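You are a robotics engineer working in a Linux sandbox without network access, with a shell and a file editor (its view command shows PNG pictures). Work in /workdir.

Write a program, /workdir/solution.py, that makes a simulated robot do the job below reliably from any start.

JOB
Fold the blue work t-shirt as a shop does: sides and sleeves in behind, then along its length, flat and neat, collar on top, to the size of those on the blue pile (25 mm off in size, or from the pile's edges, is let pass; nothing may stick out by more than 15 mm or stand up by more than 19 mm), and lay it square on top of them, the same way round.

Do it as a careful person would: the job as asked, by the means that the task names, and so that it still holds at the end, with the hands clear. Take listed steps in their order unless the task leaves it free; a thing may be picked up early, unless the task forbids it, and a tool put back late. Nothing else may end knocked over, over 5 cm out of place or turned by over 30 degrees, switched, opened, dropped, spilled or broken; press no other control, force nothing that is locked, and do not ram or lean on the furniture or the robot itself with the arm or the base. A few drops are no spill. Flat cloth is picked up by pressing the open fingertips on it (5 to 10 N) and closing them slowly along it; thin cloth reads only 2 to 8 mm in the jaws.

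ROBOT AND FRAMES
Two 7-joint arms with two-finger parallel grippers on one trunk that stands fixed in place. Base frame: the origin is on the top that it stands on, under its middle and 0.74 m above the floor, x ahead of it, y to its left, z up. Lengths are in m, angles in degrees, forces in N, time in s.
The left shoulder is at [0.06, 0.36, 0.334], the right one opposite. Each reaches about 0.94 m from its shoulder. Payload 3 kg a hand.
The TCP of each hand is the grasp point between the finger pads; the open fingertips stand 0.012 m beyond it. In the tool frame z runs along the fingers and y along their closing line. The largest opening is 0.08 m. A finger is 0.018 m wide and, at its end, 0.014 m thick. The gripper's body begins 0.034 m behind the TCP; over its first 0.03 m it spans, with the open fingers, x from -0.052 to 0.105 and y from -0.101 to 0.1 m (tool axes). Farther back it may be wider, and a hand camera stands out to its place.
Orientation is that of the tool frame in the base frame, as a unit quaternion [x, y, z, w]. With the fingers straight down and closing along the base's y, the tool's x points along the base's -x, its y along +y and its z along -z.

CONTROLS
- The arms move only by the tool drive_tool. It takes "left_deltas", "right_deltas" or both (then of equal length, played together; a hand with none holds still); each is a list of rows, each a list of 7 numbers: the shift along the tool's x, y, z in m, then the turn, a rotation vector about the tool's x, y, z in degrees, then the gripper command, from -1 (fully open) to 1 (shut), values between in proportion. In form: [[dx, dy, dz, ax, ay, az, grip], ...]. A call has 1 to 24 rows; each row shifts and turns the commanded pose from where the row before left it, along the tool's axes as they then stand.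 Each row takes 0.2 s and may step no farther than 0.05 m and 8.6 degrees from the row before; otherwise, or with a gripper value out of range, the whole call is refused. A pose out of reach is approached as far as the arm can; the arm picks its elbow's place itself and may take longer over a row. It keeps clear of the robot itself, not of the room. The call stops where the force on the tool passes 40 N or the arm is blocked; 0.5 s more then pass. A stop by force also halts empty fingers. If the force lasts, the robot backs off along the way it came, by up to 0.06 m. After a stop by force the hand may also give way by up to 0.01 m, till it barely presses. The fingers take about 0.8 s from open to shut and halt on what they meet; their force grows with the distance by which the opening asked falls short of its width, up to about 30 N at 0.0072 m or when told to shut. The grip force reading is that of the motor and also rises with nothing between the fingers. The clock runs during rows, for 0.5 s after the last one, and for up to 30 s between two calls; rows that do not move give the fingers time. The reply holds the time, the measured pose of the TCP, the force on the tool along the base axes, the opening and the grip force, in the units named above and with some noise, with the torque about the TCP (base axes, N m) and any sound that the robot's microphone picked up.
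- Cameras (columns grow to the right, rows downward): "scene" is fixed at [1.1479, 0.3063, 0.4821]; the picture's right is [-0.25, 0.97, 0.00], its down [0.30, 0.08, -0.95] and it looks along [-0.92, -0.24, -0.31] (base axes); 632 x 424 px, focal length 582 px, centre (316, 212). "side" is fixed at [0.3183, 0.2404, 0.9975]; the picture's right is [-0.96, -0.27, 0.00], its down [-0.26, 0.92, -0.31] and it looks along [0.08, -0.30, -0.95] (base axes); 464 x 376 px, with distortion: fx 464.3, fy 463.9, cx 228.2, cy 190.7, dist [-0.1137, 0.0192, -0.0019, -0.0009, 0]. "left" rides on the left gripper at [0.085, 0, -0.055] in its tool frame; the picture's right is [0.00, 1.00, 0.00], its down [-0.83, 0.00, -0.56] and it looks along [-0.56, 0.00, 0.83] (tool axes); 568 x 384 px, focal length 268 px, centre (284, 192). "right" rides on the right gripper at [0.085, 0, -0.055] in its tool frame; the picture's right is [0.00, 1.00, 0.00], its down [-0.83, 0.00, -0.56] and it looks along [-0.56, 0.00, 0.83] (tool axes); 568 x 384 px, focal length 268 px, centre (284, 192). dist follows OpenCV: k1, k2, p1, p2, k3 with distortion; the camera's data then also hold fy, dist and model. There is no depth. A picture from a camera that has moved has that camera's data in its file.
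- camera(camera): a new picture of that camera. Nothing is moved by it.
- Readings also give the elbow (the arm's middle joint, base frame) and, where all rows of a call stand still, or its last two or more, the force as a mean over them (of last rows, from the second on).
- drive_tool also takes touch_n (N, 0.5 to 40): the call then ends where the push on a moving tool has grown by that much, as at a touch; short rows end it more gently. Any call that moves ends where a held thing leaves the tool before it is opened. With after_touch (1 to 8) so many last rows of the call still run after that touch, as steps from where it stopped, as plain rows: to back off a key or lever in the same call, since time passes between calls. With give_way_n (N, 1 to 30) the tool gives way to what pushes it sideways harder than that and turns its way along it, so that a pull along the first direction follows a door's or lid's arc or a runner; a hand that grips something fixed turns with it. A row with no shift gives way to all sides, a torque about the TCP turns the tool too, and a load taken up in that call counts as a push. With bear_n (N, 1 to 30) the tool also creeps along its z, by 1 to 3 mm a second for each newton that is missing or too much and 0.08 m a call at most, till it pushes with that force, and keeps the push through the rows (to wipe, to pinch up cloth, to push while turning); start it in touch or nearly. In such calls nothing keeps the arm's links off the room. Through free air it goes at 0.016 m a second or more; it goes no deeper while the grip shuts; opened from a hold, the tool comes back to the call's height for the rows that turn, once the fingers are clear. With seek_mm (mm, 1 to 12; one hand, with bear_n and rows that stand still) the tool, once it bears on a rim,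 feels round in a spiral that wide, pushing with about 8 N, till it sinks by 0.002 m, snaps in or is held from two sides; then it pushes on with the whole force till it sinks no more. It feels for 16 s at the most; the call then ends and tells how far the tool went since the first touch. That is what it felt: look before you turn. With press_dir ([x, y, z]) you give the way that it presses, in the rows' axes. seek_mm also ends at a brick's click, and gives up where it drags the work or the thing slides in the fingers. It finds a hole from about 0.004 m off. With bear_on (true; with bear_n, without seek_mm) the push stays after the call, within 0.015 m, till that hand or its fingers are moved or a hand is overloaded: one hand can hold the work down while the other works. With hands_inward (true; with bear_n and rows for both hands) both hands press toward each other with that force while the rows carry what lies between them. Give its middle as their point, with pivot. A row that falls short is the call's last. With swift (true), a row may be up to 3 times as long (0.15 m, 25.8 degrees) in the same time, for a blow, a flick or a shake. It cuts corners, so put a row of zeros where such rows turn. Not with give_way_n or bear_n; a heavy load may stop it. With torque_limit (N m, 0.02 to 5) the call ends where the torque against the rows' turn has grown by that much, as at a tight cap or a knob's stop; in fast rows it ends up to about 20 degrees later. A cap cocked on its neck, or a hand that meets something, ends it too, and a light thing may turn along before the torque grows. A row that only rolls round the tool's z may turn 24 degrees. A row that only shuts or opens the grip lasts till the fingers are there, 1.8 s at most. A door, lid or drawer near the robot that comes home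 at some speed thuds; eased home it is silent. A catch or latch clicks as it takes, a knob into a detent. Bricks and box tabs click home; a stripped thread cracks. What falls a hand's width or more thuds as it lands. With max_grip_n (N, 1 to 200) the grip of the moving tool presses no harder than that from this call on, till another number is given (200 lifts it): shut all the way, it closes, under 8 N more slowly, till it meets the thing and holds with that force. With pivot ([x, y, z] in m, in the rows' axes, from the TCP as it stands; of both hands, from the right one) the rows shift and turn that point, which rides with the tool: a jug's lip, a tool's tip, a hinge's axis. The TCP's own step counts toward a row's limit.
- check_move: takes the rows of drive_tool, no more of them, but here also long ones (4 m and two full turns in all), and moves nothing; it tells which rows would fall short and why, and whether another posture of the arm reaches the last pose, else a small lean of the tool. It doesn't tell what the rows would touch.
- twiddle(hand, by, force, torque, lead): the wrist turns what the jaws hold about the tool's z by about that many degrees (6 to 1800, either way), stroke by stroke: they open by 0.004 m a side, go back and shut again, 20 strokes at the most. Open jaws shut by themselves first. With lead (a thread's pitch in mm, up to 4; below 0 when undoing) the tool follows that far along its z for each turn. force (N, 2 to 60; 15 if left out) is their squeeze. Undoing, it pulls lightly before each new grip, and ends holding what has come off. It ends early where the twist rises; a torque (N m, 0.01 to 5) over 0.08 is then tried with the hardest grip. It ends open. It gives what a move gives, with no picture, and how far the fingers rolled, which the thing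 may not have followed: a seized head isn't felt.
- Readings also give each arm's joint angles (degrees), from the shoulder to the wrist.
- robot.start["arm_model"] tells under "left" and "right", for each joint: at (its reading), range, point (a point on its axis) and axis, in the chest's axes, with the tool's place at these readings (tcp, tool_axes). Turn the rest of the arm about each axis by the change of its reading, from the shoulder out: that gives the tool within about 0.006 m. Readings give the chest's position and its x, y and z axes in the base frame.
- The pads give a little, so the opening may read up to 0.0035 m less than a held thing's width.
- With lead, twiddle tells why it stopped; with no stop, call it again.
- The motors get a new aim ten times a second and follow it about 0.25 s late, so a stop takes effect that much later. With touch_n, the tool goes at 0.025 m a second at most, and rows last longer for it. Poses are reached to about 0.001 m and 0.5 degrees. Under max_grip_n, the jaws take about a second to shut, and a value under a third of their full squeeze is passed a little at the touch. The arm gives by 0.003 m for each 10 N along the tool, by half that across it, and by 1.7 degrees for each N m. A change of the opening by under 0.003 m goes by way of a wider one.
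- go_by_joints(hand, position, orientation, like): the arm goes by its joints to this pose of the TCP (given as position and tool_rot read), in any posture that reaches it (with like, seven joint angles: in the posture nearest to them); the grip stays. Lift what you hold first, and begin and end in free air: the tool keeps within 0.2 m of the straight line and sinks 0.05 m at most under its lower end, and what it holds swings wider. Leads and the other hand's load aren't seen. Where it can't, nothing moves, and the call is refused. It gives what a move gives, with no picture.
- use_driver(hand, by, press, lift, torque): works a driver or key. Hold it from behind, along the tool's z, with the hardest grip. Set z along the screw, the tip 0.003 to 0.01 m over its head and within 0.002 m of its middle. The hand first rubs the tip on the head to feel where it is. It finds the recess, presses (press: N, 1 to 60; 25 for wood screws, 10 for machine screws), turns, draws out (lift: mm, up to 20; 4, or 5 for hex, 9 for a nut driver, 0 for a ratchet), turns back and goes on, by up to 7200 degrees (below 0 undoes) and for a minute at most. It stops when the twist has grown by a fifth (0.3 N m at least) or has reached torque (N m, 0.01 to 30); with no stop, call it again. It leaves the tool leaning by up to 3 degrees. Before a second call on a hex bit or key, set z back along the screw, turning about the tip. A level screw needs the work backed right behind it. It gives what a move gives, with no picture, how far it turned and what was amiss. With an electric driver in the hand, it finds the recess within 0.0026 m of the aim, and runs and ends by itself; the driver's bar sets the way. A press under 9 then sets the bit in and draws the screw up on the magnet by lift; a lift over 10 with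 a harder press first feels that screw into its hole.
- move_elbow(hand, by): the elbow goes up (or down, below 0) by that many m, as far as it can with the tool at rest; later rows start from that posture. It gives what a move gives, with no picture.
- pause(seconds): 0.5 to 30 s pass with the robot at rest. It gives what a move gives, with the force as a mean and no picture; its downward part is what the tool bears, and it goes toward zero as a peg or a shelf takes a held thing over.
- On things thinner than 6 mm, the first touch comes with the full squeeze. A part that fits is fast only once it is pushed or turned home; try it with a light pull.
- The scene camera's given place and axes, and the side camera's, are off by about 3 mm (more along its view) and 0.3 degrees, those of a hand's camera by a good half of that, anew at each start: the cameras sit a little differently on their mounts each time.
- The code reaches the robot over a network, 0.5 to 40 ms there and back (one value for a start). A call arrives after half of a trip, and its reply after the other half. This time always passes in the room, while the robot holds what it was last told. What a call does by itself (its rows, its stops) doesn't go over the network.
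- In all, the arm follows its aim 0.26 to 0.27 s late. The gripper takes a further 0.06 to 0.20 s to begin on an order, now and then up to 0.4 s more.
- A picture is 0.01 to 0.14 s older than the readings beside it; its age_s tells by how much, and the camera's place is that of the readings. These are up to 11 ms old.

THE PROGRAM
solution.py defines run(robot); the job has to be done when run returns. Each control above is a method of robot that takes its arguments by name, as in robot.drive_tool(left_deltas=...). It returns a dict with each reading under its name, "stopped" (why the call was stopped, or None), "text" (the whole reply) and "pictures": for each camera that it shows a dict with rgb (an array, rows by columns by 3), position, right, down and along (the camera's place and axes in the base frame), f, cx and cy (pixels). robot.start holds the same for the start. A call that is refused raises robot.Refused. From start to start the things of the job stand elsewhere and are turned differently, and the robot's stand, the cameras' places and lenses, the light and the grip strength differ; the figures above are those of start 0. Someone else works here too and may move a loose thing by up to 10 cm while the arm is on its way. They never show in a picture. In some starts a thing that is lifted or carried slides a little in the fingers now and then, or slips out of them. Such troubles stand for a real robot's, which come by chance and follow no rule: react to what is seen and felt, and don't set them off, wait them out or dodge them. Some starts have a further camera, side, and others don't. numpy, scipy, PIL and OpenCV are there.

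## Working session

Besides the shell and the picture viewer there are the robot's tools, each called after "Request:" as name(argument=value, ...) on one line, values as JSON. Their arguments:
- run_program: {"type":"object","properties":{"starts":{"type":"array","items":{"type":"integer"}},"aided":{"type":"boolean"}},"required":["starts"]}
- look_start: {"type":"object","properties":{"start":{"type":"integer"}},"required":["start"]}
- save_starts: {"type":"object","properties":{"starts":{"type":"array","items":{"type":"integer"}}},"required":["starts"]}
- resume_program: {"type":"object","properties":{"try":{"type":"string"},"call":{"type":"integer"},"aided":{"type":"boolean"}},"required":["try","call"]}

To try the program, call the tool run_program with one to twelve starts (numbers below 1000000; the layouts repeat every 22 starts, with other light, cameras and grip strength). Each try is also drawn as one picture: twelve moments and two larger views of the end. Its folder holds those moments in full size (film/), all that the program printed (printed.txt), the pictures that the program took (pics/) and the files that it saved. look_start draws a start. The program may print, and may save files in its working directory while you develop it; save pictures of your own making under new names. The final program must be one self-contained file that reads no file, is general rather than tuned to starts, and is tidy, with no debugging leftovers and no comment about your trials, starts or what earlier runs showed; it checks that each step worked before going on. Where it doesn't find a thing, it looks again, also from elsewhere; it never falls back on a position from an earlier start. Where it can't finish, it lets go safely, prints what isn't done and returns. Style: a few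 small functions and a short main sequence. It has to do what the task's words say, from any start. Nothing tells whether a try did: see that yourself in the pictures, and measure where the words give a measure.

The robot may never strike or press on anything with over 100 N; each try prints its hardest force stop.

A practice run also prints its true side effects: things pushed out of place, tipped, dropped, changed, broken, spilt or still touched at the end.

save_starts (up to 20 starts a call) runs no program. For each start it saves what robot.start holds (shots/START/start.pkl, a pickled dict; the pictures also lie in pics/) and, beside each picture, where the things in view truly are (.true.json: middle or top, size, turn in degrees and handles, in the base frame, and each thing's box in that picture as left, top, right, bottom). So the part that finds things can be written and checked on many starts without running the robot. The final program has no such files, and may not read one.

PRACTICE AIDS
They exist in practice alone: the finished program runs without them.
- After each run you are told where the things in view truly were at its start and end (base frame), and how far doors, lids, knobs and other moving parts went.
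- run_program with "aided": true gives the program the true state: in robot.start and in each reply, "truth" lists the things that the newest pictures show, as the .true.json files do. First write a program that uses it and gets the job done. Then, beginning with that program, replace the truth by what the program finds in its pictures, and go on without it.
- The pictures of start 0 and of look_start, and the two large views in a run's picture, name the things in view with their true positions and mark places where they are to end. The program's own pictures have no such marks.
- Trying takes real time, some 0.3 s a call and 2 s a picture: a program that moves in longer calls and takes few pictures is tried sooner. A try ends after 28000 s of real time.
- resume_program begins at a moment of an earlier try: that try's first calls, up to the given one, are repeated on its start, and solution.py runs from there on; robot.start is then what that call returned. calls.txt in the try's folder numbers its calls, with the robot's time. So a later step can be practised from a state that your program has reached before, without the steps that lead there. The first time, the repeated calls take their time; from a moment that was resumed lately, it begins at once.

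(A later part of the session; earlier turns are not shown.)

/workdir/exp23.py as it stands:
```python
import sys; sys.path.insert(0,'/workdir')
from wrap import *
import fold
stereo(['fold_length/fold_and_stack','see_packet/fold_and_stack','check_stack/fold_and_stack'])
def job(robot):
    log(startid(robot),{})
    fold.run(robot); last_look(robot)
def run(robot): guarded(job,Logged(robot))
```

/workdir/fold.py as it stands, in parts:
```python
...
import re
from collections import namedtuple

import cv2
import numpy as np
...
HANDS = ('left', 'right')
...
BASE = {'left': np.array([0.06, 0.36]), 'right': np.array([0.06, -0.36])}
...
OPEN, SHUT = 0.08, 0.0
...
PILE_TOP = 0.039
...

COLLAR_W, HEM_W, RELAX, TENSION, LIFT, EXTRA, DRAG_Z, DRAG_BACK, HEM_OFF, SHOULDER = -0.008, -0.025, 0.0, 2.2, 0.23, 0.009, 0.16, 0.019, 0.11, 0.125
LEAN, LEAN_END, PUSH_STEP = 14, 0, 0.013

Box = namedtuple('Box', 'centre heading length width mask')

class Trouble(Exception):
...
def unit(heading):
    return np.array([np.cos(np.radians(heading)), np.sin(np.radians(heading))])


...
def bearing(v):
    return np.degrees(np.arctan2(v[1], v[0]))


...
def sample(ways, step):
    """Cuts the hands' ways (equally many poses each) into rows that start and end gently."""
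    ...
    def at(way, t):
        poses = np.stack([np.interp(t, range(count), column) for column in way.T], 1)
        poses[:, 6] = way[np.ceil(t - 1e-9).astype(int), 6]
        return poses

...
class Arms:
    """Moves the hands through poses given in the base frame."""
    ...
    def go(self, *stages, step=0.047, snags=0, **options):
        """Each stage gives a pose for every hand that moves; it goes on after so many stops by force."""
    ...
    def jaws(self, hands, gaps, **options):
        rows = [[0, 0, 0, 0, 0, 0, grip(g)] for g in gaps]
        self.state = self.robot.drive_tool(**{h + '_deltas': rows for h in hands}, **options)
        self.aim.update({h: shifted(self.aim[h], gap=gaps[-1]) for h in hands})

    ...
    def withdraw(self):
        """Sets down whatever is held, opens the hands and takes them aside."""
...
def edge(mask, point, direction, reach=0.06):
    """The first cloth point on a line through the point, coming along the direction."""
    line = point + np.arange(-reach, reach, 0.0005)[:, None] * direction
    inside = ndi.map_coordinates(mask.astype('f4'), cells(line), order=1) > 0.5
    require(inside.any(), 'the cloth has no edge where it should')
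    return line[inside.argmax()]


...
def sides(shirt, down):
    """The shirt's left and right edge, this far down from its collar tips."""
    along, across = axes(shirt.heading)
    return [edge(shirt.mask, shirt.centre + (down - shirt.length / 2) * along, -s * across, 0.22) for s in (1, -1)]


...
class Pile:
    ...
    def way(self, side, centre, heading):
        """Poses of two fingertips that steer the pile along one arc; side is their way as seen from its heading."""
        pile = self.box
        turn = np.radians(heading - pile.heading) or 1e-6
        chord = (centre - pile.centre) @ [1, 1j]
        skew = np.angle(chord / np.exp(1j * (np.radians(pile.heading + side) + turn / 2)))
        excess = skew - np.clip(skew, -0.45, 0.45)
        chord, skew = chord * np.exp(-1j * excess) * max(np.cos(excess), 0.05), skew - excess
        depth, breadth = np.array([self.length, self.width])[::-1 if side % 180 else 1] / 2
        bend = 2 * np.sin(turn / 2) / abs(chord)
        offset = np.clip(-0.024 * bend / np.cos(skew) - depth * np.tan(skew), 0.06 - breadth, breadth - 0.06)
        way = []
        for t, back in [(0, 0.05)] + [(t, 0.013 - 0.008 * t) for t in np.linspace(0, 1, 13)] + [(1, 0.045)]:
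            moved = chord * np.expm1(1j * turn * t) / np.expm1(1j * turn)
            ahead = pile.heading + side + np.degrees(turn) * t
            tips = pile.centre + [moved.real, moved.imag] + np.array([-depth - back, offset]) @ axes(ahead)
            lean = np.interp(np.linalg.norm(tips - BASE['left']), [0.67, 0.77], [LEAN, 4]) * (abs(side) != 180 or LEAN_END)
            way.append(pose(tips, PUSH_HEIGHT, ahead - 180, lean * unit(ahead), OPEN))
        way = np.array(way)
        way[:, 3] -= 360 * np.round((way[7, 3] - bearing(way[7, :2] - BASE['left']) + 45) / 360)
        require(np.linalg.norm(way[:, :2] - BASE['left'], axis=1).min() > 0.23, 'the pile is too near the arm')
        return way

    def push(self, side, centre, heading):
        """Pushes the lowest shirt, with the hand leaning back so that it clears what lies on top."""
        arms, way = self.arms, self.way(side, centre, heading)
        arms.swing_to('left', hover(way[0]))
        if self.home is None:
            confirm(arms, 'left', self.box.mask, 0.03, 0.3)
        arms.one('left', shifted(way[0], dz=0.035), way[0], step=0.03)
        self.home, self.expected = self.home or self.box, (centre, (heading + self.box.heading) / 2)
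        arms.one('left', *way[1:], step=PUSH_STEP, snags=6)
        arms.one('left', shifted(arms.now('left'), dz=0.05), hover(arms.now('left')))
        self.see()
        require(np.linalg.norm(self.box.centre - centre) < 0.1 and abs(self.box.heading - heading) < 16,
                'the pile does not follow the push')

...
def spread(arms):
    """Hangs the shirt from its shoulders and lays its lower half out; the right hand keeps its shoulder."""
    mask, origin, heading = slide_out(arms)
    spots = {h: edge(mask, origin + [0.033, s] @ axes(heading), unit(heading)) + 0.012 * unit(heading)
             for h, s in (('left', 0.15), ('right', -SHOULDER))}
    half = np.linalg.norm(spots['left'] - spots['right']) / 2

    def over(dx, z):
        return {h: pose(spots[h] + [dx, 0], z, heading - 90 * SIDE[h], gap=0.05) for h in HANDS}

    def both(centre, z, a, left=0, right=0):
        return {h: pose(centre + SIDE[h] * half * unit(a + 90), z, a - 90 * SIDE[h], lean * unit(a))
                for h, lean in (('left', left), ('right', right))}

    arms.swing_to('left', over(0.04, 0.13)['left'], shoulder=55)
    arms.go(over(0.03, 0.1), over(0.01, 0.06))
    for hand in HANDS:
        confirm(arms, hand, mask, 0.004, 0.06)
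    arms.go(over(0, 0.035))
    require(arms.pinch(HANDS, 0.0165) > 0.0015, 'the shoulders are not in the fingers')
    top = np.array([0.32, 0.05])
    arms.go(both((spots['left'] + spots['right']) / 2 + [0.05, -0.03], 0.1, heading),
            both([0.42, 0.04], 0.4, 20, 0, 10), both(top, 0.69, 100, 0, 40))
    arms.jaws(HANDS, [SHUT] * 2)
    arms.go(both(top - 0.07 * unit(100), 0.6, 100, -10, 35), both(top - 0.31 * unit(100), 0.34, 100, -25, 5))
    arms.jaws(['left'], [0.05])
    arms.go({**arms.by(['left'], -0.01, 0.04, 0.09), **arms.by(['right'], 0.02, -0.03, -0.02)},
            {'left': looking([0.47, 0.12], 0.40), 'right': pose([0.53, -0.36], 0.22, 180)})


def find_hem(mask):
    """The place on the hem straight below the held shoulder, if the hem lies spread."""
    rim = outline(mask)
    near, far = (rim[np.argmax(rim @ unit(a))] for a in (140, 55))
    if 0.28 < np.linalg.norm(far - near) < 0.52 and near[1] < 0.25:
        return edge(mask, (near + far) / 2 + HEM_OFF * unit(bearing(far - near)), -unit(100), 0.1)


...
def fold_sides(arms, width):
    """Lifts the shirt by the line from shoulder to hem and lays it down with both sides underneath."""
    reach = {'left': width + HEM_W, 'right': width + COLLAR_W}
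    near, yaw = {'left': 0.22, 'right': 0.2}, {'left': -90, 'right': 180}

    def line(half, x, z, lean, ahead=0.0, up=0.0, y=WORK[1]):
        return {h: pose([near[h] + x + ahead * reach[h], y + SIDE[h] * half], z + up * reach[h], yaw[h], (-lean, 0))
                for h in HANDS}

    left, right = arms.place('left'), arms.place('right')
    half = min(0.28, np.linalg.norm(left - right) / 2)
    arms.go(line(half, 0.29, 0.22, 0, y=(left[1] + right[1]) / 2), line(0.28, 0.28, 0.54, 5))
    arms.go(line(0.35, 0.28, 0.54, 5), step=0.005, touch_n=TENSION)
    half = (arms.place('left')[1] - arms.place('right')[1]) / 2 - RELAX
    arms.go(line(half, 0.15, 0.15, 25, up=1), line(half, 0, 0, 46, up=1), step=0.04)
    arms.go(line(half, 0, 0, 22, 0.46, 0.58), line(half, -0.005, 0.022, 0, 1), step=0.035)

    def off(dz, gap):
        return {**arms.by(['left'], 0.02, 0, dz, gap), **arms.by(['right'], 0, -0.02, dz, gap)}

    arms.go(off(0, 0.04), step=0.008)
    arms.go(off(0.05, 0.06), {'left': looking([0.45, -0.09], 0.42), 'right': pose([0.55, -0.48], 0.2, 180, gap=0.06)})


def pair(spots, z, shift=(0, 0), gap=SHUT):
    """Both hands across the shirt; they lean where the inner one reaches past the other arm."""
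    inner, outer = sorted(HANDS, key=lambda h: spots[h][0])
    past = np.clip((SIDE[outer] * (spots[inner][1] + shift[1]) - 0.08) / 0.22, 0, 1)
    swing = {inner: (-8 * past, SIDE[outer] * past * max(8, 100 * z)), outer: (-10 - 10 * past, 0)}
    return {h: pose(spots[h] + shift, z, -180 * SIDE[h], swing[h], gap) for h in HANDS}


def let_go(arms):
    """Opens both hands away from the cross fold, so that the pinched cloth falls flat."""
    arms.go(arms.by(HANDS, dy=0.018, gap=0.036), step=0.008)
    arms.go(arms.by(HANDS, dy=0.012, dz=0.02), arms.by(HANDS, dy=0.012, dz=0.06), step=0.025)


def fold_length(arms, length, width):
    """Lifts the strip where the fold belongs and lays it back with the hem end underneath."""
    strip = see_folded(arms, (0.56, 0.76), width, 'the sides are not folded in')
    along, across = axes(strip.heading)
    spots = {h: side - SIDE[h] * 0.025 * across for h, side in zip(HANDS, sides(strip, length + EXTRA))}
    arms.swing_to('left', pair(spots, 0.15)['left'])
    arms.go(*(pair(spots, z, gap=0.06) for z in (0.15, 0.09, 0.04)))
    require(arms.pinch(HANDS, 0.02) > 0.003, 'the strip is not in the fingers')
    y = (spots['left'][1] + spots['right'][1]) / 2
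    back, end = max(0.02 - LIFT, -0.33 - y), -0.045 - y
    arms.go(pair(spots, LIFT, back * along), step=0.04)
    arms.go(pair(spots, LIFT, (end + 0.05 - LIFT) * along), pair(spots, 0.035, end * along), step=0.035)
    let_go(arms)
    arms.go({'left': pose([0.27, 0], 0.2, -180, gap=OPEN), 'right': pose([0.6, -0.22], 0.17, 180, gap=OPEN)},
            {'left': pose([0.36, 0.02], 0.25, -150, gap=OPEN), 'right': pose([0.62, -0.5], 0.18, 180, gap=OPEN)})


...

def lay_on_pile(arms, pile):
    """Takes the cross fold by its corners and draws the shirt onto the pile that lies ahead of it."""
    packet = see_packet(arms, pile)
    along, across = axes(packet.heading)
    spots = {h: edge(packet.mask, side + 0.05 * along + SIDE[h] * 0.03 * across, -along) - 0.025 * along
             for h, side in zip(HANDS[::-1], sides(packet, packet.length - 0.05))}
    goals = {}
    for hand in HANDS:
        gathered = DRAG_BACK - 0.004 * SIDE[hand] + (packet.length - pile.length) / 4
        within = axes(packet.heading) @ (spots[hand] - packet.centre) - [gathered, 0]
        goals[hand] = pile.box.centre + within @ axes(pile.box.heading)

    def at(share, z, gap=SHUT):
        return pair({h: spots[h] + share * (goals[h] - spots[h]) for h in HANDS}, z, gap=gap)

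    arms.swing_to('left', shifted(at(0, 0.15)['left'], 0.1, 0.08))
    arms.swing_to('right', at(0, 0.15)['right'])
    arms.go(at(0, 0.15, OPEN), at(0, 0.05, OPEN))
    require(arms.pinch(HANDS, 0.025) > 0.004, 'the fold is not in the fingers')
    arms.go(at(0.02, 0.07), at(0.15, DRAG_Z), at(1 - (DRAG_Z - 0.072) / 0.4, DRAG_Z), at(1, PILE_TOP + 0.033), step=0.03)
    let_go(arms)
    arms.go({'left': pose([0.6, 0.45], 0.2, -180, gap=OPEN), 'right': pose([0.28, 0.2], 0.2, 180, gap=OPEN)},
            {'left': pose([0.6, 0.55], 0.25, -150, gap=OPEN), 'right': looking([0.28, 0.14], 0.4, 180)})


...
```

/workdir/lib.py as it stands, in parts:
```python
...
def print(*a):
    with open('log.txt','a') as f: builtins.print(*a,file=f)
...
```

View /workdir/pics/s.png

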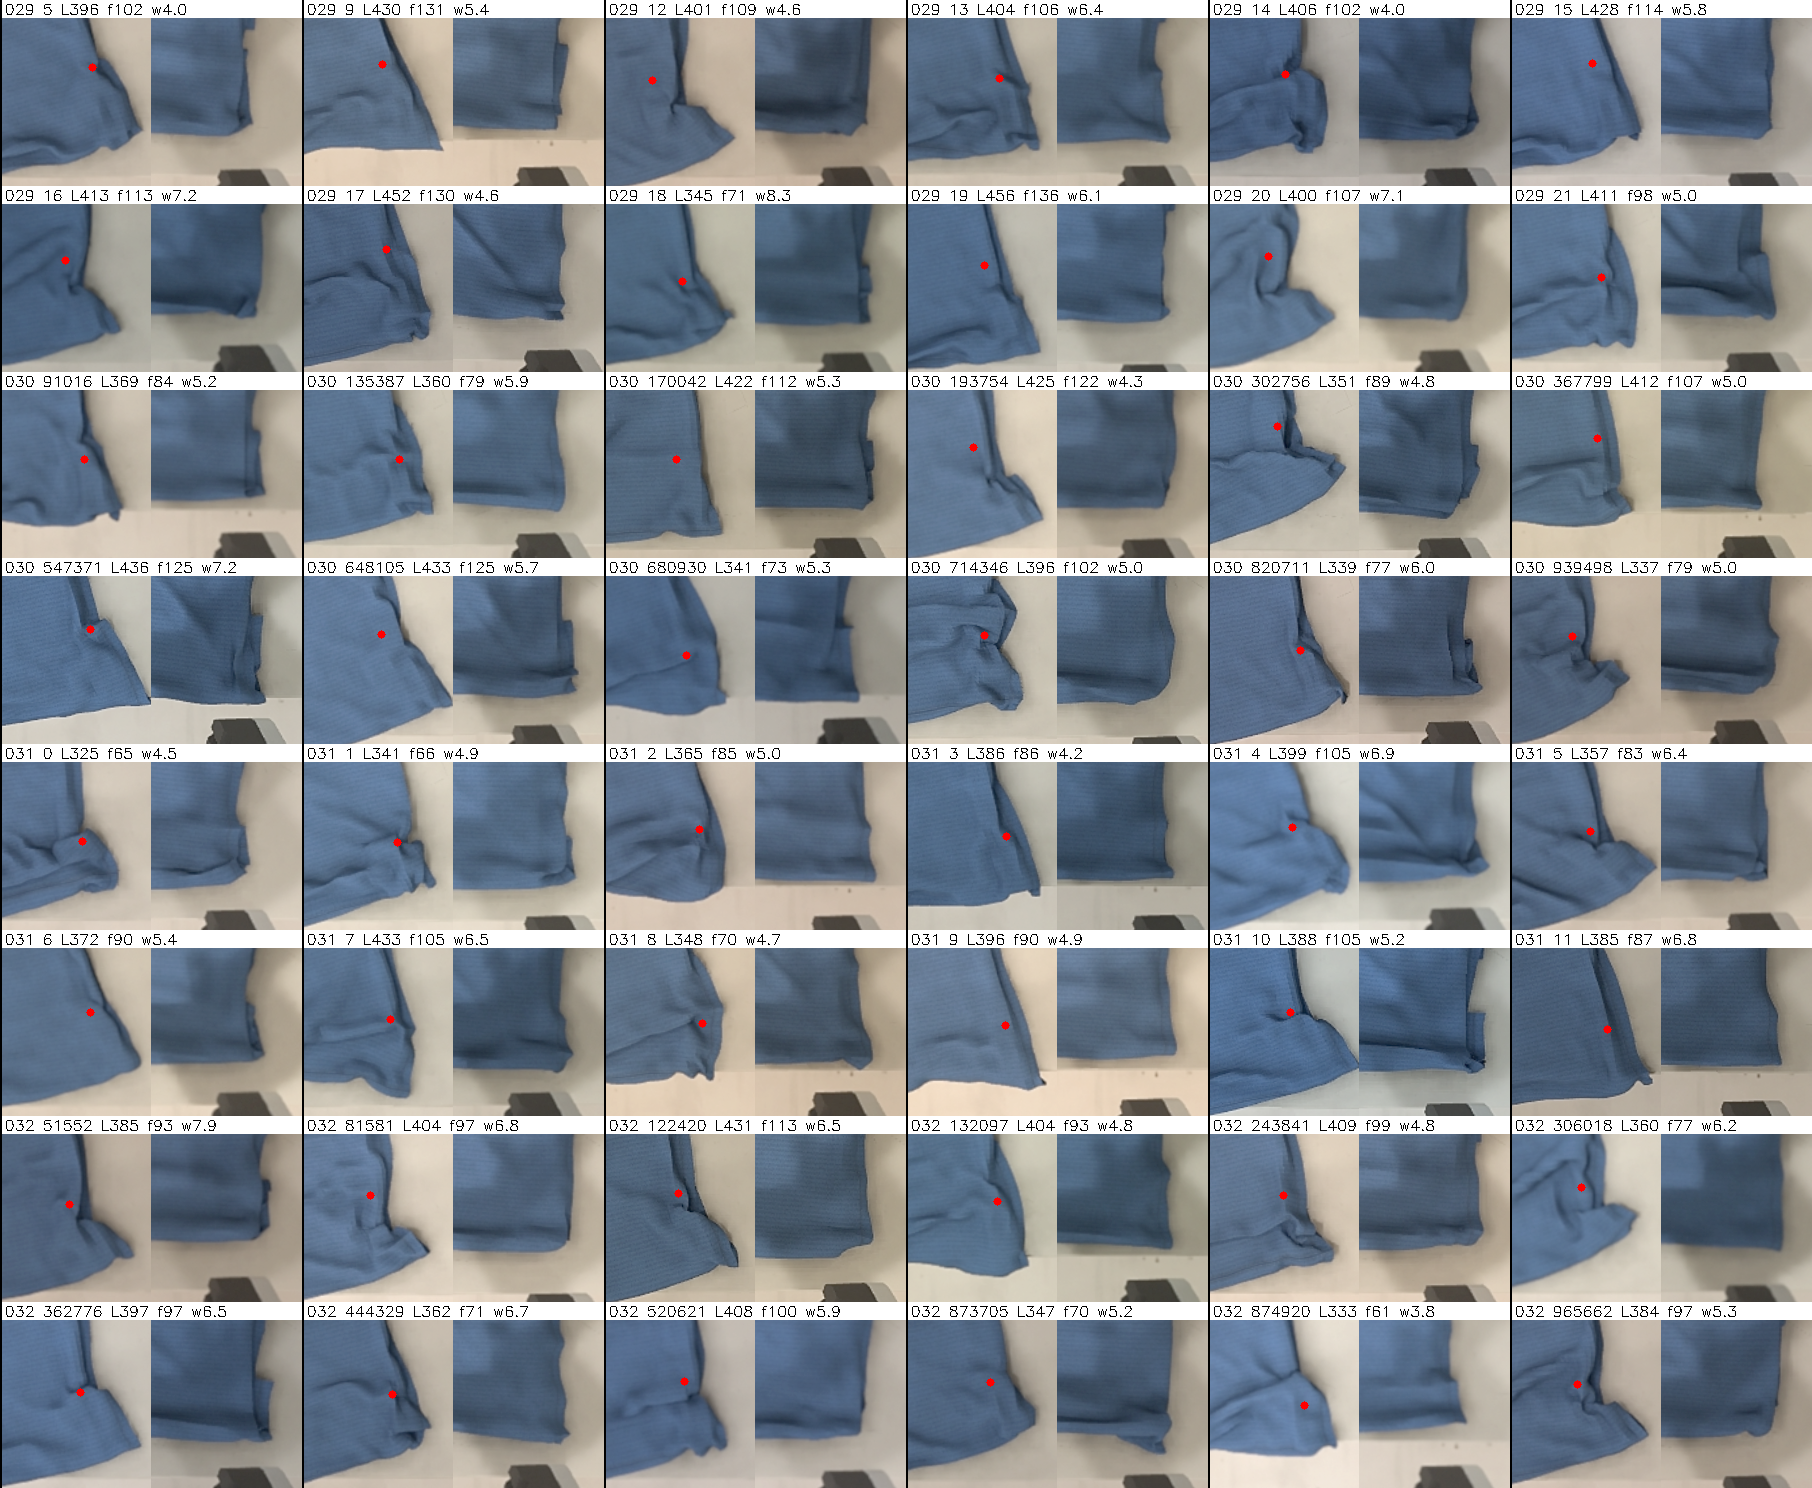

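```bash
cd /workdir; grep -l "left the tool" runs/*/log.txt runs/*/printed.txt runs/*/calls.txt 2>/dev/null | sed 's/\/[a-z]*.txt//' | sort -u | tr '\n' ' '; echo; ls runs | cut -c1-3 | uniq -c | tr '\n' ' '; echo; grep -B1 "left the tool" runs/02[0-9]*/log.txt runs/03*/log.txt | cut -c1-260 | head -40; cat exp24.py
```

```text
runs/009_start0 runs/009_start4 runs/009_start8 
      1 004       1 005       3 006       1 007       8 008      12 009       2 010      12 011       8 012       9 013       5 014       6 015      12 016      10 017      12 018      12 019      12 020      12 021      12 022      12 023       6 024       6 025      12 026      12 027      12 028      12 029      12 030      12 031      12 032 
import sys; sys.path.insert(0,'/workdir')
from wrap import *
import fold
from fold import HANDS,pair,SHUT
stereo(['fold_length/fold_and_stack','see_packet/fold_and_stack','check_stack/fold_and_stack'])
G={0:'A',1:'B',2:'C',3:'A',4:'B',5:'C',6:'A',7:'B',8:'C',9:'A',10:'B',11:'C'}
mode=['A']; orig=fold.let_go
def let_go(arms):
    if 'lay_on_pile' not in [f.function for f in frames()]: return orig(arms)
    spots={h:arms.aim[h][:2]+[0,0.015] for h in HANDS}
    orig(arms)
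    def note(t):
        arms.jaws(HANDS,[SHUT]*6); log('   AFTER',t); arms.robot.camera(camera='scene')
    def P(z,dx=0,dy=0): return pair(spots,z,(dx,dy))
    def pat(dx,dy=0):
        arms.go(P(0.105,dx,dy)); arms.go(P(0.064,dx,dy),step=0.015); arms.jaws(HANDS,[SHUT]*3,bear_n=5); arms.go(P(0.11,dx,dy),step=0.025); note(f'pat {dx} {dy}')
    def wipe(y0,y1,z):
        arms.go(P(0.105,0,y0)); arms.go(P(z,0,y0),P(z,0,y1),step=0.012); arms.go(P(0.11,0,y1),step=0.025); note(f'wipe {y0} {y1} {z}')
    note('base')
    if mode[0]=='A': pat(0); pat(0.04); pat(-0.028); pat(0,-0.04)
    if mode[0]=='B': wipe(-0.07,0.035,0.076); wipe(-0.05,0.035,0.069); pat(0)
    if mode[0]=='C': wipe(0,-0.06,0.074); wipe(0,-0.04,0.067); pat(0)
    arms.go(P(0.135))
fold.let_go=let_go
def job(robot):
    s=startid(robot); mode[0]=G.get(s,'A'); v=dict(HEM_OFF=0.11) if s%2 else {}; vars(fold).update(v)
    log(s,mode[0],v)
    fold.run(robot); last_look(robot)
def run(robot): guarded(job,Logged(robot))
```

```bash
cd /workdir; cp fold.py fold_032.py; python - <<'E'
s=open('fold.py').read()
def rep(a,b,n=1):
    global s
    assert s.count(a)==n,(a,s.count(a)); s=s.replace(a,b)
rep("""
COLLAR_W, HEM_W, RELAX, TENSION, LIFT, EXTRA, DRAG_Z, DRAG_BACK, HEM_OFF, SHOULDER = -0.008, -0.025, 0.0, 2.2, 0.23, 0.009, 0.16, 0.019, 0.11, 0.125
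LEAN, LEAN_END, PUSH_STEP = 14, 0, 0.013
""","")
rep("from collections import namedtuple\n","from collections import namedtuple\nfrom contextlib import suppress\n")
rep("""            lean = np.interp(np.linalg.norm(tips - BASE['left']), [0.67, 0.77], [LEAN, 4]) * (abs(side) != 180 or LEAN_END)
""","""            lean = 0 if abs(side) == 180 else np.interp(np.linalg.norm(tips - BASE['left']), [0.67, 0.77], [14, 4])
""")
rep("step=PUSH_STEP","step=0.008")
rep("('right', -SHOULDER)","('right', -0.125)")
rep("""    if 0.28 < np.linalg.norm(far - near) < 0.52 and near[1] < 0.25:
        return edge(mask, (near + far) / 2 + HEM_OFF * unit(bearing(far - near)), -unit(100), 0.1)
""","""    span = np.linalg.norm(far - near)
    if 0.28 < span < 0.52 and near[1] < 0.25:
        return edge(mask, far + (near - far) / span * max(span / 2 - 0.11, 0.078), -unit(100), 0.1)
""")
rep("reach = {'left': width + HEM_W, 'right': width + COLLAR_W}","reach = {'left': width - 0.025, 'right': width - 0.008}  # the cloth spreads again once it is let go")
rep("touch_n=TENSION","touch_n=2.2")
rep(" / 2 - RELAX\n"," / 2\n")
rep("sides(strip, length + EXTRA)","sides(strip, length + 0.009)")
rep("""    y = (spots['left'][1] + spots['right'][1]) / 2
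    back, end = max(0.02 - LIFT, -0.33 - y), -0.045 - y
    arms.go(pair(spots, LIFT, back * along), step=0.04)
    arms.go(pair(spots, LIFT, (end + 0.05 - LIFT) * along), pair(spots, 0.035, end * along), step=0.035)
""","""    y = (spots['left'][1] + spots['right'][1]) / 2
    back, end = max(-0.21, -0.33 - y), -0.045 - y
    arms.go(pair(spots, 0.23, back * along), step=0.04)
    arms.go(pair(spots, 0.23, (end - 0.18) * along), pair(spots, 0.035, end * along), step=0.035)
""")
rep("gathered = DRAG_BACK - ","gathered = 0.019 - ")
rep("""    arms.go(at(0.02, 0.07), at(0.15, DRAG_Z), at(1 - (DRAG_Z - 0.072) / 0.4, DRAG_Z), at(1, PILE_TOP + 0.033), step=0.03)
    let_go(arms)
""","""    arms.go(at(0.02, 0.07), at(0.15, 0.16), at(0.78, 0.16), at(1, PILE_TOP + 0.033), step=0.03)
    let_go(arms)
    pat_down(arms, goals)
""")
rep('''def lay_on_pile(arms, pile):''','''def pat_down(arms, spots):
    """Pats the shirt on the pile flat where the fingers have gathered it."""
    for dx in (0, 0.03, -0.028):
        above, on = (pair(spots, PILE_TOP + dz, (dx, 0.015)) for dz in (0.068, 0.025))
        arms.go(above)
        arms.go(on, step=0.015)
        arms.jaws(HANDS, [SHUT] * 3, bear_n=5)
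        arms.go(above, step=0.025)
    arms.go(pair(spots, 0.135, (0, 0.015)))


def lay_on_pile(arms, pile):''')
i=s.index("def run(robot):")
s=s[:i]+'''def attempt(arms, otherwise, step, *args):
    """Gives what the step gives; where it fails, lets go and says what is not done."""
    try:
        return step(*args)
    except (Trouble, arms.robot.Refused) as why:
        print(f'{otherwise}: {why}')
        with suppress(Trouble, arms.robot.Refused):
            arms.withdraw()


def run(robot):
    arms = Arms(robot)
    pile = attempt(arms, 'The shirt is not folded', Pile, arms)
    if pile:
        attempt(arms, 'The shirt is not neatly on the pile', fold_and_stack, arms, pile)
        if pile.home:
            attempt(arms, 'The pile is not put back', retry, arms, pile.put_back)
'''
open('fold.py','w').write(s)
E
awk 'length>120{print FILENAME": "FNR}' fold.py; python -m pyflakes fold.py 2>&1 | head; cp exp23.py solution.py; python kmock.py 3 | grep -v "^\[" | head -60; python kmock.py 3 | grep -B1 '??' | cut -c1-220; rm -rf runs/999_*; cp fold.py solution.py; python -c "
import random; random.seed(33); used={193754,820711,91016,367799,170042,714346,648105,680930,939498,547371,302756,135387,81581,132097,122420,520621,243841,965662,444329,362776,873705,306018,874920,51552}
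L=random.sample(range(22),12); print([random.randrange(100,45000)*22+l for l in L],L)"
```

```text
python3.13: No module named pyflakes
3 {}
  pic 0 left __init__:361
    box [0.28 0.63] 3.006 0.351 0.277
  pic 1 right slide_out:450
    ! ?? {'limr': '0.017 q4 row9'} 
    ! ?? {'limr': '0.010 q4 row1'} 
  pic 2 right slide_out:450
  pic 3 left take_hem:511
    ! ?? {'limr': '0.009 q7 row12'} 
    ! ?? {'limr': '0.001 q7 row2'} 
    ! ?? {'limr': '0.001 q7 row0'} 
  pic 4 left fold_length:560
  pic 5 left fold_length:560
    box [ 0.365 -0.15 ] 90.0 0.672 0.278
  pic 6 left see_packet:576
  pic 7 left see_packet:576
    box [ 0.365 -0.205] 90.0 0.378 0.282
  pic 8 left fetch:415
    box [0.28 0.63] 3.006 0.351 0.277
    GOAL 90 [0.186 0.8  ] 55
  pic 9 left push:409
    box [0.186 0.8  ] 54.986 0.351 0.277
    GOAL -90 [0.375 0.743] 90
  pic 10 left push:409
    box [0.375 0.743] 89.806 0.351 0.275
    GOAL 180 [0.365 0.21 ] 87
  pic 11 left push:409
    box [0.365 0.21 ] 86.908 0.352 0.277
  pic 12 left see_packet:576
    box [ 0.365 -0.205] 90.0 0.378 0.282
  pic 13 right check_stack:619
  pic 14 right check_stack:619
    box [0.366 0.209] 90.0 0.37 0.284
  pic 15 left put_back:429
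    box [0.365 0.21 ] 86.908 0.352 0.277
    GOAL 0 [0.39  0.736] 90
  pic 16 left push:409
    box [0.39  0.735] 90.0 0.35 0.276
    GOAL 90 [0.186 0.8  ] 55
  pic 17 left push:409
    box [0.186 0.8  ] 54.986 0.351 0.277
    GOAL -90 [0.28 0.63] 3.0
  pic 18 left push:409
    box [0.28 0.63] 3.01 0.351 0.277
  pic 19 left 
  pic 20 left 

[6 0s 10.6] slide_out:461  l[0.368,0.162,0.032] F w5.0 q[11,17,13,158,-35,7,69] r[0.154,-0.056,0.032] F w5.0 q[64,13,1,166,-30,1,59]
    ! ?? {'limr': '0.017 q4 row9'} 
--
[10 0s 19.2] slide_out:465  l[0.55,0.34,0.16] F w50.0 q[-23,7,25,139,-6,34,17] r[0.4,0.05,0.42] F w80.0 q[13,12,32,92,17,102,46]
    ! ?? {'limr': '0.010 q4 row1'} 
--
[29 1s 59.3] fold_sides:535  l[0.475,0.19,0.022] F w5.0 q[23,24,0,145,1,11,-68] r[0.472,-0.51,0.022] F w5.0 q[-14,23,-4,146,10,11,-207]
    ! ?? {'limr': '0.009 q7 row12'} 
[30 1s 60.8] fold_sides:540  l[0.495,0.19,0.022] F w40.0 q[22,25,0,141,1,13,-69] r[0.472,-0.53,0.022] F w40.0 q[-17,24,-4,145,9,11,-209]
    ! ?? {'limr': '0.001 q7 row2'} 
[31 1s 64.3] fold_sides:541  l[0.45,-0.09,0.42] F w80.0 q[39,25,3,72,22,109,44] r[0.55,-0.48,0.2] F w60.0 q[-8,4,-5,135,1,41,-194]
    ! ?? {'limr': '0.001 q7 row0'} 
[763858, 695645, 644167, 409076, 972415, 918626, 104256, 436600, 598761, 448095, 749403, 717478] [18, 5, 7, 8, 15, 16, 20, 10, 9, 21, 17, 14]
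```

Request:
run_program(starts=[763858,695645,644167,409076,972415,918626,104256,436600,598761,448095,749403,717478])

```text
start 763858: the program ran to its end; ended at 301 s after 126 calls; force stops 0; side effects: none; picture: runs/033_start763858/film.png
truly, at the start (base frame, m): blue work t-shirt middle [0.363, 0.077, 0.016], its own corners (two of the hem, then the upper outer ends) [[0.437, -0.176, 0.002], [0.339, 0.266, 0.002], [0.38, 0.271, 0.029], [0.291, -0.112, 0.001]], the middle of its top edge [0.161, 0.142, 0.002], 45% lying open; folded work t-shirt middle [0.258, 0.614, 0.029], turned 101.0 degrees; folded work t-shirt middle [0.245, 0.6, 0.009], turned 99.0 degrees
truly, at the end (base frame, m): blue work t-shirt middle [0.268, 0.62, 0.052], its own corners (two of the hem, then the upper outer ends) [[0.2, 0.519, 0.045], [0.167, 0.625, 0.048], [0.215, 0.574, 0.058], [0.171, 0.66, 0.059]], the middle of its top edge [0.069, 0.595, 0.041], 30% lying open

start 695645: the program ran to its end; ended at 289 s after 124 calls; force stops 0; side effects: none; picture: runs/033_start695645/film.png
truly, at the start (base frame, m): blue work t-shirt middle [0.364, 0.05, 0.016], its own corners (two of the hem, then the upper outer ends) [[0.4, -0.212, 0.002], [0.367, 0.24, 0.002], [0.408, 0.239, 0.029], [0.265, -0.127, 0.001]], the middle of its top edge [0.173, 0.144, 0.002], 45% lying open; folded work t-shirt middle [0.264, 0.624, 0.029], turned 97.0 degrees; folded work t-shirt middle [0.25, 0.61, 0.009], turned 95.0 degrees
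truly, at the end (base frame, m): blue work t-shirt middle [0.272, 0.629, 0.05], its own corners (two of the hem, then the upper outer ends) [[0.17, 0.561, 0.044], [0.157, 0.658, 0.049], [0.191, 0.549, 0.054], [0.189, 0.689, 0.063]], the middle of its top edge [0.074, 0.595, 0.041], 30% lying open

start 644167: the program ran to its end; ended at 286 s after 126 calls; force stops 0; side effects: none; picture: runs/033_start644167/film.png
truly, at the start (base frame, m): blue work t-shirt middle [0.356, 0.062, 0.016], its own corners (two of the hem, then the upper outer ends) [[0.352, -0.202, 0.002], [0.388, 0.25, 0.002], [0.428, 0.242, 0.029], [0.231, -0.097, 0.001]], the middle of its top edge [0.182, 0.184, 0.002], 45% lying open; folded work t-shirt middle [0.258, 0.623, 0.029], turned 105.0 degrees; folded work t-shirt middle [0.246, 0.613, 0.009], turned 102.0 degrees
truly, at the end (base frame, m): blue work t-shirt middle [0.271, 0.63, 0.05], its own corners (two of the hem, then the upper outer ends) [[0.183, 0.534, 0.043], [0.162, 0.629, 0.048], [0.197, 0.525, 0.052], [0.19, 0.662, 0.059]], the middle of its top edge [0.082, 0.589, 0.041], 29% lying open

start 409076: the program ran to its end; ended at 299 s after 124 calls; force stops 0; side effects: none; picture: runs/033_start409076/film.png
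truly, at the start (base frame, m): blue work t-shirt middle [0.357, 0.101, 0.016], its own corners (two of the hem, then the upper outer ends) [[0.377, -0.162, 0.002], [0.372, 0.29, 0.002], [0.412, 0.287, 0.029], [0.248, -0.069, 0.001]], the middle of its top edge [0.172, 0.206, 0.002], 45% lying open; folded work t-shirt middle [0.289, 0.683, 0.029], turned 87.0 degrees; folded work t-shirt middle [0.273, 0.684, 0.009], turned 84.0 degrees
truly, at the end (base frame, m): blue work t-shirt middle [0.297, 0.686, 0.05], its own corners (two of the hem, then the upper outer ends) [[0.194, 0.664, 0.054], [0.199, 0.731, 0.049], [0.211, 0.656, 0.05], [0.219, 0.75, 0.059]], the middle of its top edge [0.102, 0.73, 0.041], 30% lying open

start 972415: the program ran to its end; ended at 291 s after 126 calls; force stops 0; side effects: none; picture: runs/033_start972415/film.png
truly, at the start (base frame, m): blue work t-shirt middle [0.366, 0.063, 0.016], its own corners (two of the hem, then the upper outer ends) [[0.366, -0.201, 0.002], [0.395, 0.251, 0.002], [0.435, 0.244, 0.029], [0.244, -0.098, 0.001]], the middle of its top edge [0.19, 0.182, 0.002], 45% lying open; folded work t-shirt middle [0.227, 0.6, 0.029], turned 83.0 degrees; folded work t-shirt middle [0.21, 0.602, 0.009], turned 81.0 degrees
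truly, at the end (base frame, m): blue work t-shirt middle [0.232, 0.597, 0.05], its own corners (two of the hem, then the upper outer ends) [[0.122, 0.563, 0.044], [0.126, 0.659, 0.05], [0.133, 0.568, 0.049], [0.161, 0.665, 0.062]], the middle of its top edge [0.038, 0.626, 0.041], 32% lying open

start 918626: the program ran to its end; ended at 312 s after 130 calls; force stops 0; side effects: none; picture: runs/033_start918626/film.png
truly, at the start (base frame, m): blue work t-shirt middle [0.346, 0.065, 0.016], its own corners (two of the hem, then the upper outer ends) [[0.407, -0.192, 0.002], [0.331, 0.254, 0.002], [0.372, 0.257, 0.029], [0.265, -0.12, 0.001]], the middle of its top edge [0.147, 0.14, 0.002], 45% lying open; folded work t-shirt middle [0.317, 0.623, 0.029], turned 81.0 degrees; folded work t-shirt middle [0.301, 0.622, 0.009], turned 79.0 degrees
truly, at the end (base frame, m): blue work t-shirt middle [0.351, 0.616, 0.05], its own corners (two of the hem, then the upper outer ends) [[0.235, 0.601, 0.043], [0.264, 0.672, 0.048], [0.265, 0.629, 0.045], [0.289, 0.673, 0.054]], the middle of its top edge [0.146, 0.666, 0.041], 33% lying open

start 104256: the program ran to its end; ended at 289 s after 124 calls; force stops 0; side effects: none; picture: runs/033_start104256/film.png
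truly, at the start (base frame, m): blue work t-shirt middle [0.349, 0.046, 0.016], its own corners (two of the hem, then the upper outer ends) [[0.321, -0.217, 0.002], [0.399, 0.229, 0.002], [0.438, 0.218, 0.029], [0.211, -0.102, 0.001]], the middle of its top edge [0.187, 0.183, 0.002], 45% lying open; folded work t-shirt middle [0.286, 0.622, 0.029], turned 92.0 degrees; folded work t-shirt middle [0.269, 0.616, 0.009], turned 89.0 degrees
truly, at the end (base frame, m): blue work t-shirt middle [0.294, 0.623, 0.049], its own corners (two of the hem, then the upper outer ends) [[0.18, 0.577, 0.042], [0.187, 0.681, 0.047], [0.207, 0.557, 0.055], [0.221, 0.661, 0.065]], the middle of its top edge [0.102, 0.631, 0.041], 31% lying open

start 436600: the program ran to its end; ended at 294 s after 124 calls; force stops 0; side effects: none; picture: runs/033_start436600/film.png
truly, at the start (base frame, m): blue work t-shirt middle [0.36, 0.021, 0.016], its own corners (two of the hem, then the upper outer ends) [[0.341, -0.243, 0.002], [0.402, 0.206, 0.002], [0.442, 0.196, 0.029], [0.227, -0.132, 0.001]], the middle of its top edge [0.192, 0.151, 0.002], 45% lying open; folded work t-shirt middle [0.257, 0.619, 0.029], turned 89.0 degrees; folded work t-shirt middle [0.24, 0.617, 0.009], turned 87.0 degrees
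truly, at the end (base frame, m): blue work t-shirt middle [0.269, 0.619, 0.05], its own corners (two of the hem, then the upper outer ends) [[0.175, 0.585, 0.045], [0.172, 0.694, 0.045], [0.182, 0.57, 0.051], [0.175, 0.69, 0.053]], the middle of its top edge [0.07, 0.644, 0.041], 30% lying open

start 598761: the program ran to its end; ended at 294 s after 126 calls; force stops 0; side effects: none; picture: runs/033_start598761/film.png
truly, at the start (base frame, m): blue work t-shirt middle [0.353, 0.101, 0.016], its own corners (two of the hem, then the upper outer ends) [[0.381, -0.161, 0.002], [0.362, 0.291, 0.002], [0.403, 0.289, 0.029], [0.248, -0.072, 0.001]], the middle of its top edge [0.165, 0.201, 0.002], 45% lying open; folded work t-shirt middle [0.235, 0.641, 0.029], turned 94.0 degrees; folded work t-shirt middle [0.22, 0.632, 0.009], turned 92.0 degrees
truly, at the end (base frame, m): blue work t-shirt middle [0.248, 0.638, 0.05], its own corners (two of the hem, then the upper outer ends) [[0.147, 0.588, 0.043], [0.139, 0.693, 0.045], [0.174, 0.563, 0.06], [0.157, 0.687, 0.06]], the middle of its top edge [0.05, 0.626, 0.041], 30% lying open

start 448095: the program ran to its end; ended at 299 s after 124 calls; force stops 0; side effects: none; picture: runs/033_start448095/film.png
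truly, at the start (base frame, m): blue work t-shirt middle [0.377, 0.165, 0.016], its own corners (two of the hem, then the upper outer ends) [[0.432, -0.094, 0.002], [0.367, 0.354, 0.002], [0.407, 0.356, 0.029], [0.292, -0.019, 0.001]], the middle of its top edge [0.18, 0.244, 0.002], 45% lying open; folded work t-shirt middle [0.287, 0.659, 0.029], turned 83.0 degrees; folded work t-shirt middle [0.271, 0.661, 0.009], turned 80.0 degrees
truly, at the end (base frame, m): blue work t-shirt middle [0.292, 0.659, 0.05], its own corners (two of the hem, then the upper outer ends) [[0.194, 0.648, 0.043], [0.199, 0.724, 0.045], [0.216, 0.605, 0.055], [0.213, 0.748, 0.054]], the middle of its top edge [0.093, 0.697, 0.041], 30% lying open

start 749403: the program ran to its end; ended at 293 s after 125 calls; force stops 0; side effects: none; picture: runs/033_start749403/film.png
truly, at the start (base frame, m): blue work t-shirt middle [0.408, 0.102, 0.016], its own corners (two of the hem, then the upper outer ends) [[0.427, -0.162, 0.002], [0.424, 0.291, 0.002], [0.465, 0.287, 0.029], [0.298, -0.068, 0.001]], the middle of its top edge [0.224, 0.208, 0.002], 45% lying open; folded work t-shirt middle [0.28, 0.616, 0.029], turned 105.0 degrees; folded work t-shirt middle [0.268, 0.606, 0.009], turned 102.0 degrees
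truly, at the end (base frame, m): blue work t-shirt middle [0.286, 0.615, 0.05], its own corners (two of the hem, then the upper outer ends) [[0.187, 0.529, 0.044], [0.169, 0.63, 0.052], [0.215, 0.525, 0.056], [0.208, 0.647, 0.062]], the middle of its top edge [0.103, 0.564, 0.041], 30% lying open

start 717478: the program ran to its end; ended at 295 s after 124 calls; force stops 0; side effects: none; picture: runs/033_start717478/film.png
truly, at the start (base frame, m): blue work t-shirt middle [0.356, 0.118, 0.016], its own corners (two of the hem, then the upper outer ends) [[0.35, -0.146, 0.002], [0.39, 0.305, 0.002], [0.429, 0.297, 0.029], [0.23, -0.041, 0.001]], the middle of its top edge [0.182, 0.241, 0.002], 45% lying open; folded work t-shirt middle [0.303, 0.689, 0.029], turned 97.0 degrees; folded work t-shirt middle [0.289, 0.676, 0.009], turned 95.0 degrees
truly, at the end (base frame, m): blue work t-shirt middle [0.312, 0.689, 0.051], its own corners (two of the hem, then the upper outer ends) [[0.197, 0.642, 0.041], [0.202, 0.732, 0.045], [0.237, 0.618, 0.059], [0.243, 0.741, 0.062]], the middle of its top edge [0.122, 0.68, 0.041], 29% lying open
```

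```bash
cd /workdir; cmp fold.py solution.py && echo same; cp solution.py fold_033.py; wc -c runs/033_*/printed.txt | head -13; ls runs/033_start763858 runs/033_start763858/pics runs/033_start763858/film; head -20 runs/033_start763858/calls.txt | cut -c1-200; cat ms.py
```

```text
same
0 runs/033_start104256/printed.txt
0 runs/033_start409076/printed.txt
0 runs/033_start436600/printed.txt
0 runs/033_start448095/printed.txt
0 runs/033_start598761/printed.txt
0 runs/033_start644167/printed.txt
0 runs/033_start695645/printed.txt
0 runs/033_start717478/printed.txt
0 runs/033_start749403/printed.txt
0 runs/033_start763858/printed.txt
0 runs/033_start918626/printed.txt
0 runs/033_start972415/printed.txt
0 total
runs/033_start763858:
calls.txt
film
film.png
pics
printed.txt
solution.py

runs/033_start763858/film:
00_0s.png
01_18s.png
02_39s.png
03_63s.png
04_82s.png
05_101s.png
06_134s.png
07_160s.png
08_189s.png
09_224s.png
10_264s.png
11_301s.png

runs/033_start763858/pics:
000_left.json
000_left.png
000_right.json
000_right.png
000_scene.json
000_scene.png
000_side.json
000_side.png
002_left.json
002_left.png
006_right.json
006_right.png
014_right.json
014_right.png
018_left.json
018_left.png
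019_right.json
019_right.png
031_left.json
031_left.png
045_left.json
045_left.png
060_left.json
060_left.png
063_left.json
063_left.png
065_left.json
065_left.png
074_left.json
074_left.png
085_left.json
085_left.png
097_left.json
097_left.png
099_left.json
099_left.png
126_right.json
126_right.png
129_left.json
129_left.png
140_left.json
140_left.png
150_left.json
150_left.png
159_left.json
159_left.png
1 2.0 s go_by_joints
2 2.0 s camera
3 4.3 s go_by_joints
4 6.1 s go_by_joints
5 6.2 s camera
6 9.3 s drive_tool
7 10.6 s drive_tool
8 12.4 s drive_tool
9 14.9 s drive_tool
10 17.9 s drive_tool
11 17.9 s camera
12 21.5 s go_by_joints
13 24.6 s drive_tool
14 24.7 s camera
15 24.8 s camera
16 25.9 s drive_tool
17 27.1 s drive_tool
18 33.2 s drive_tool
19 38.2 s drive_tool
20 39.2 s drive_tool
"""ms.py RUN spec [cols] [w]: spec = comma list of indices into each try's pictures (start pictures left out); rows = tries"""
import sys,glob,re,cv2,numpy as np
def tries(run,only=None):
    ds=sorted(glob.glob(f'runs/{int(run):03d}_*'),key=lambda d:int(re.findall(r'\d+',d)[1]))
    return [d for d in ds if only is None or int(re.findall(r'\d+',d)[1]) in only]
def pics(d): return [f for f in sorted(glob.glob(d+'/pics/*.png')) if not f.split('/')[-1].startswith('000')]
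def tile(items,cols,w,out='pics/s.png',h=None):
    h=h or int(w*0.675); ims=[]
    for name,im in items:
        c=np.zeros((h,w,3),np.uint8)
        if im is not None:
            k=min(w/im.shape[1],h/im.shape[0]); im=cv2.resize(im,None,fx=k,fy=k,interpolation=cv2.INTER_AREA if k<1 else cv2.INTER_LINEAR)[:h,:w]
            im=(255*(im/255.)**0.75).astype('u1'); c[:im.shape[0],:im.shape[1]]=im
        cv2.putText(c,name,(3,14),0,.5,(0,0,255),1); ims.append(c)
    while len(ims)%cols: ims.append(np.zeros((h,w,3),np.uint8))
    cv2.imwrite(out,np.vstack([np.hstack(ims[i:i+cols]) for i in range(0,len(ims),cols)]))
if __name__=='__main__':
    run,_,only=sys.argv[1].partition(':'); only=[int(x) for x in only.split(',')] if only else None
    items=[]
    for d in tries(run,only):
        P=pics(d); n=d.split('start')[-1]
        if sys.argv[2]=='all': items+=[(f'{n} #{i} '+f.split('/')[-1][4:-4],cv2.imread(f)) for i,f in enumerate(P)]; continue
        for i in sys.argv[2].split(','):
            if re.fullmatch(r'-?\d+',i): i=int(i); f=P[i] if -len(P)<=i<len(P) else None
            else: f=(glob.glob(f'{d}/{i}.png')+glob.glob(f'{d}/*/{i}.png')+[None])[0]
            items.append((f'{n} #{i}',cv2.imread(f) if f else None))
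    tile(items,int(sys.argv[3]) if len(sys.argv)>3 else 4,int(sys.argv[4]) if len(sys.argv)>4 else 400)
```

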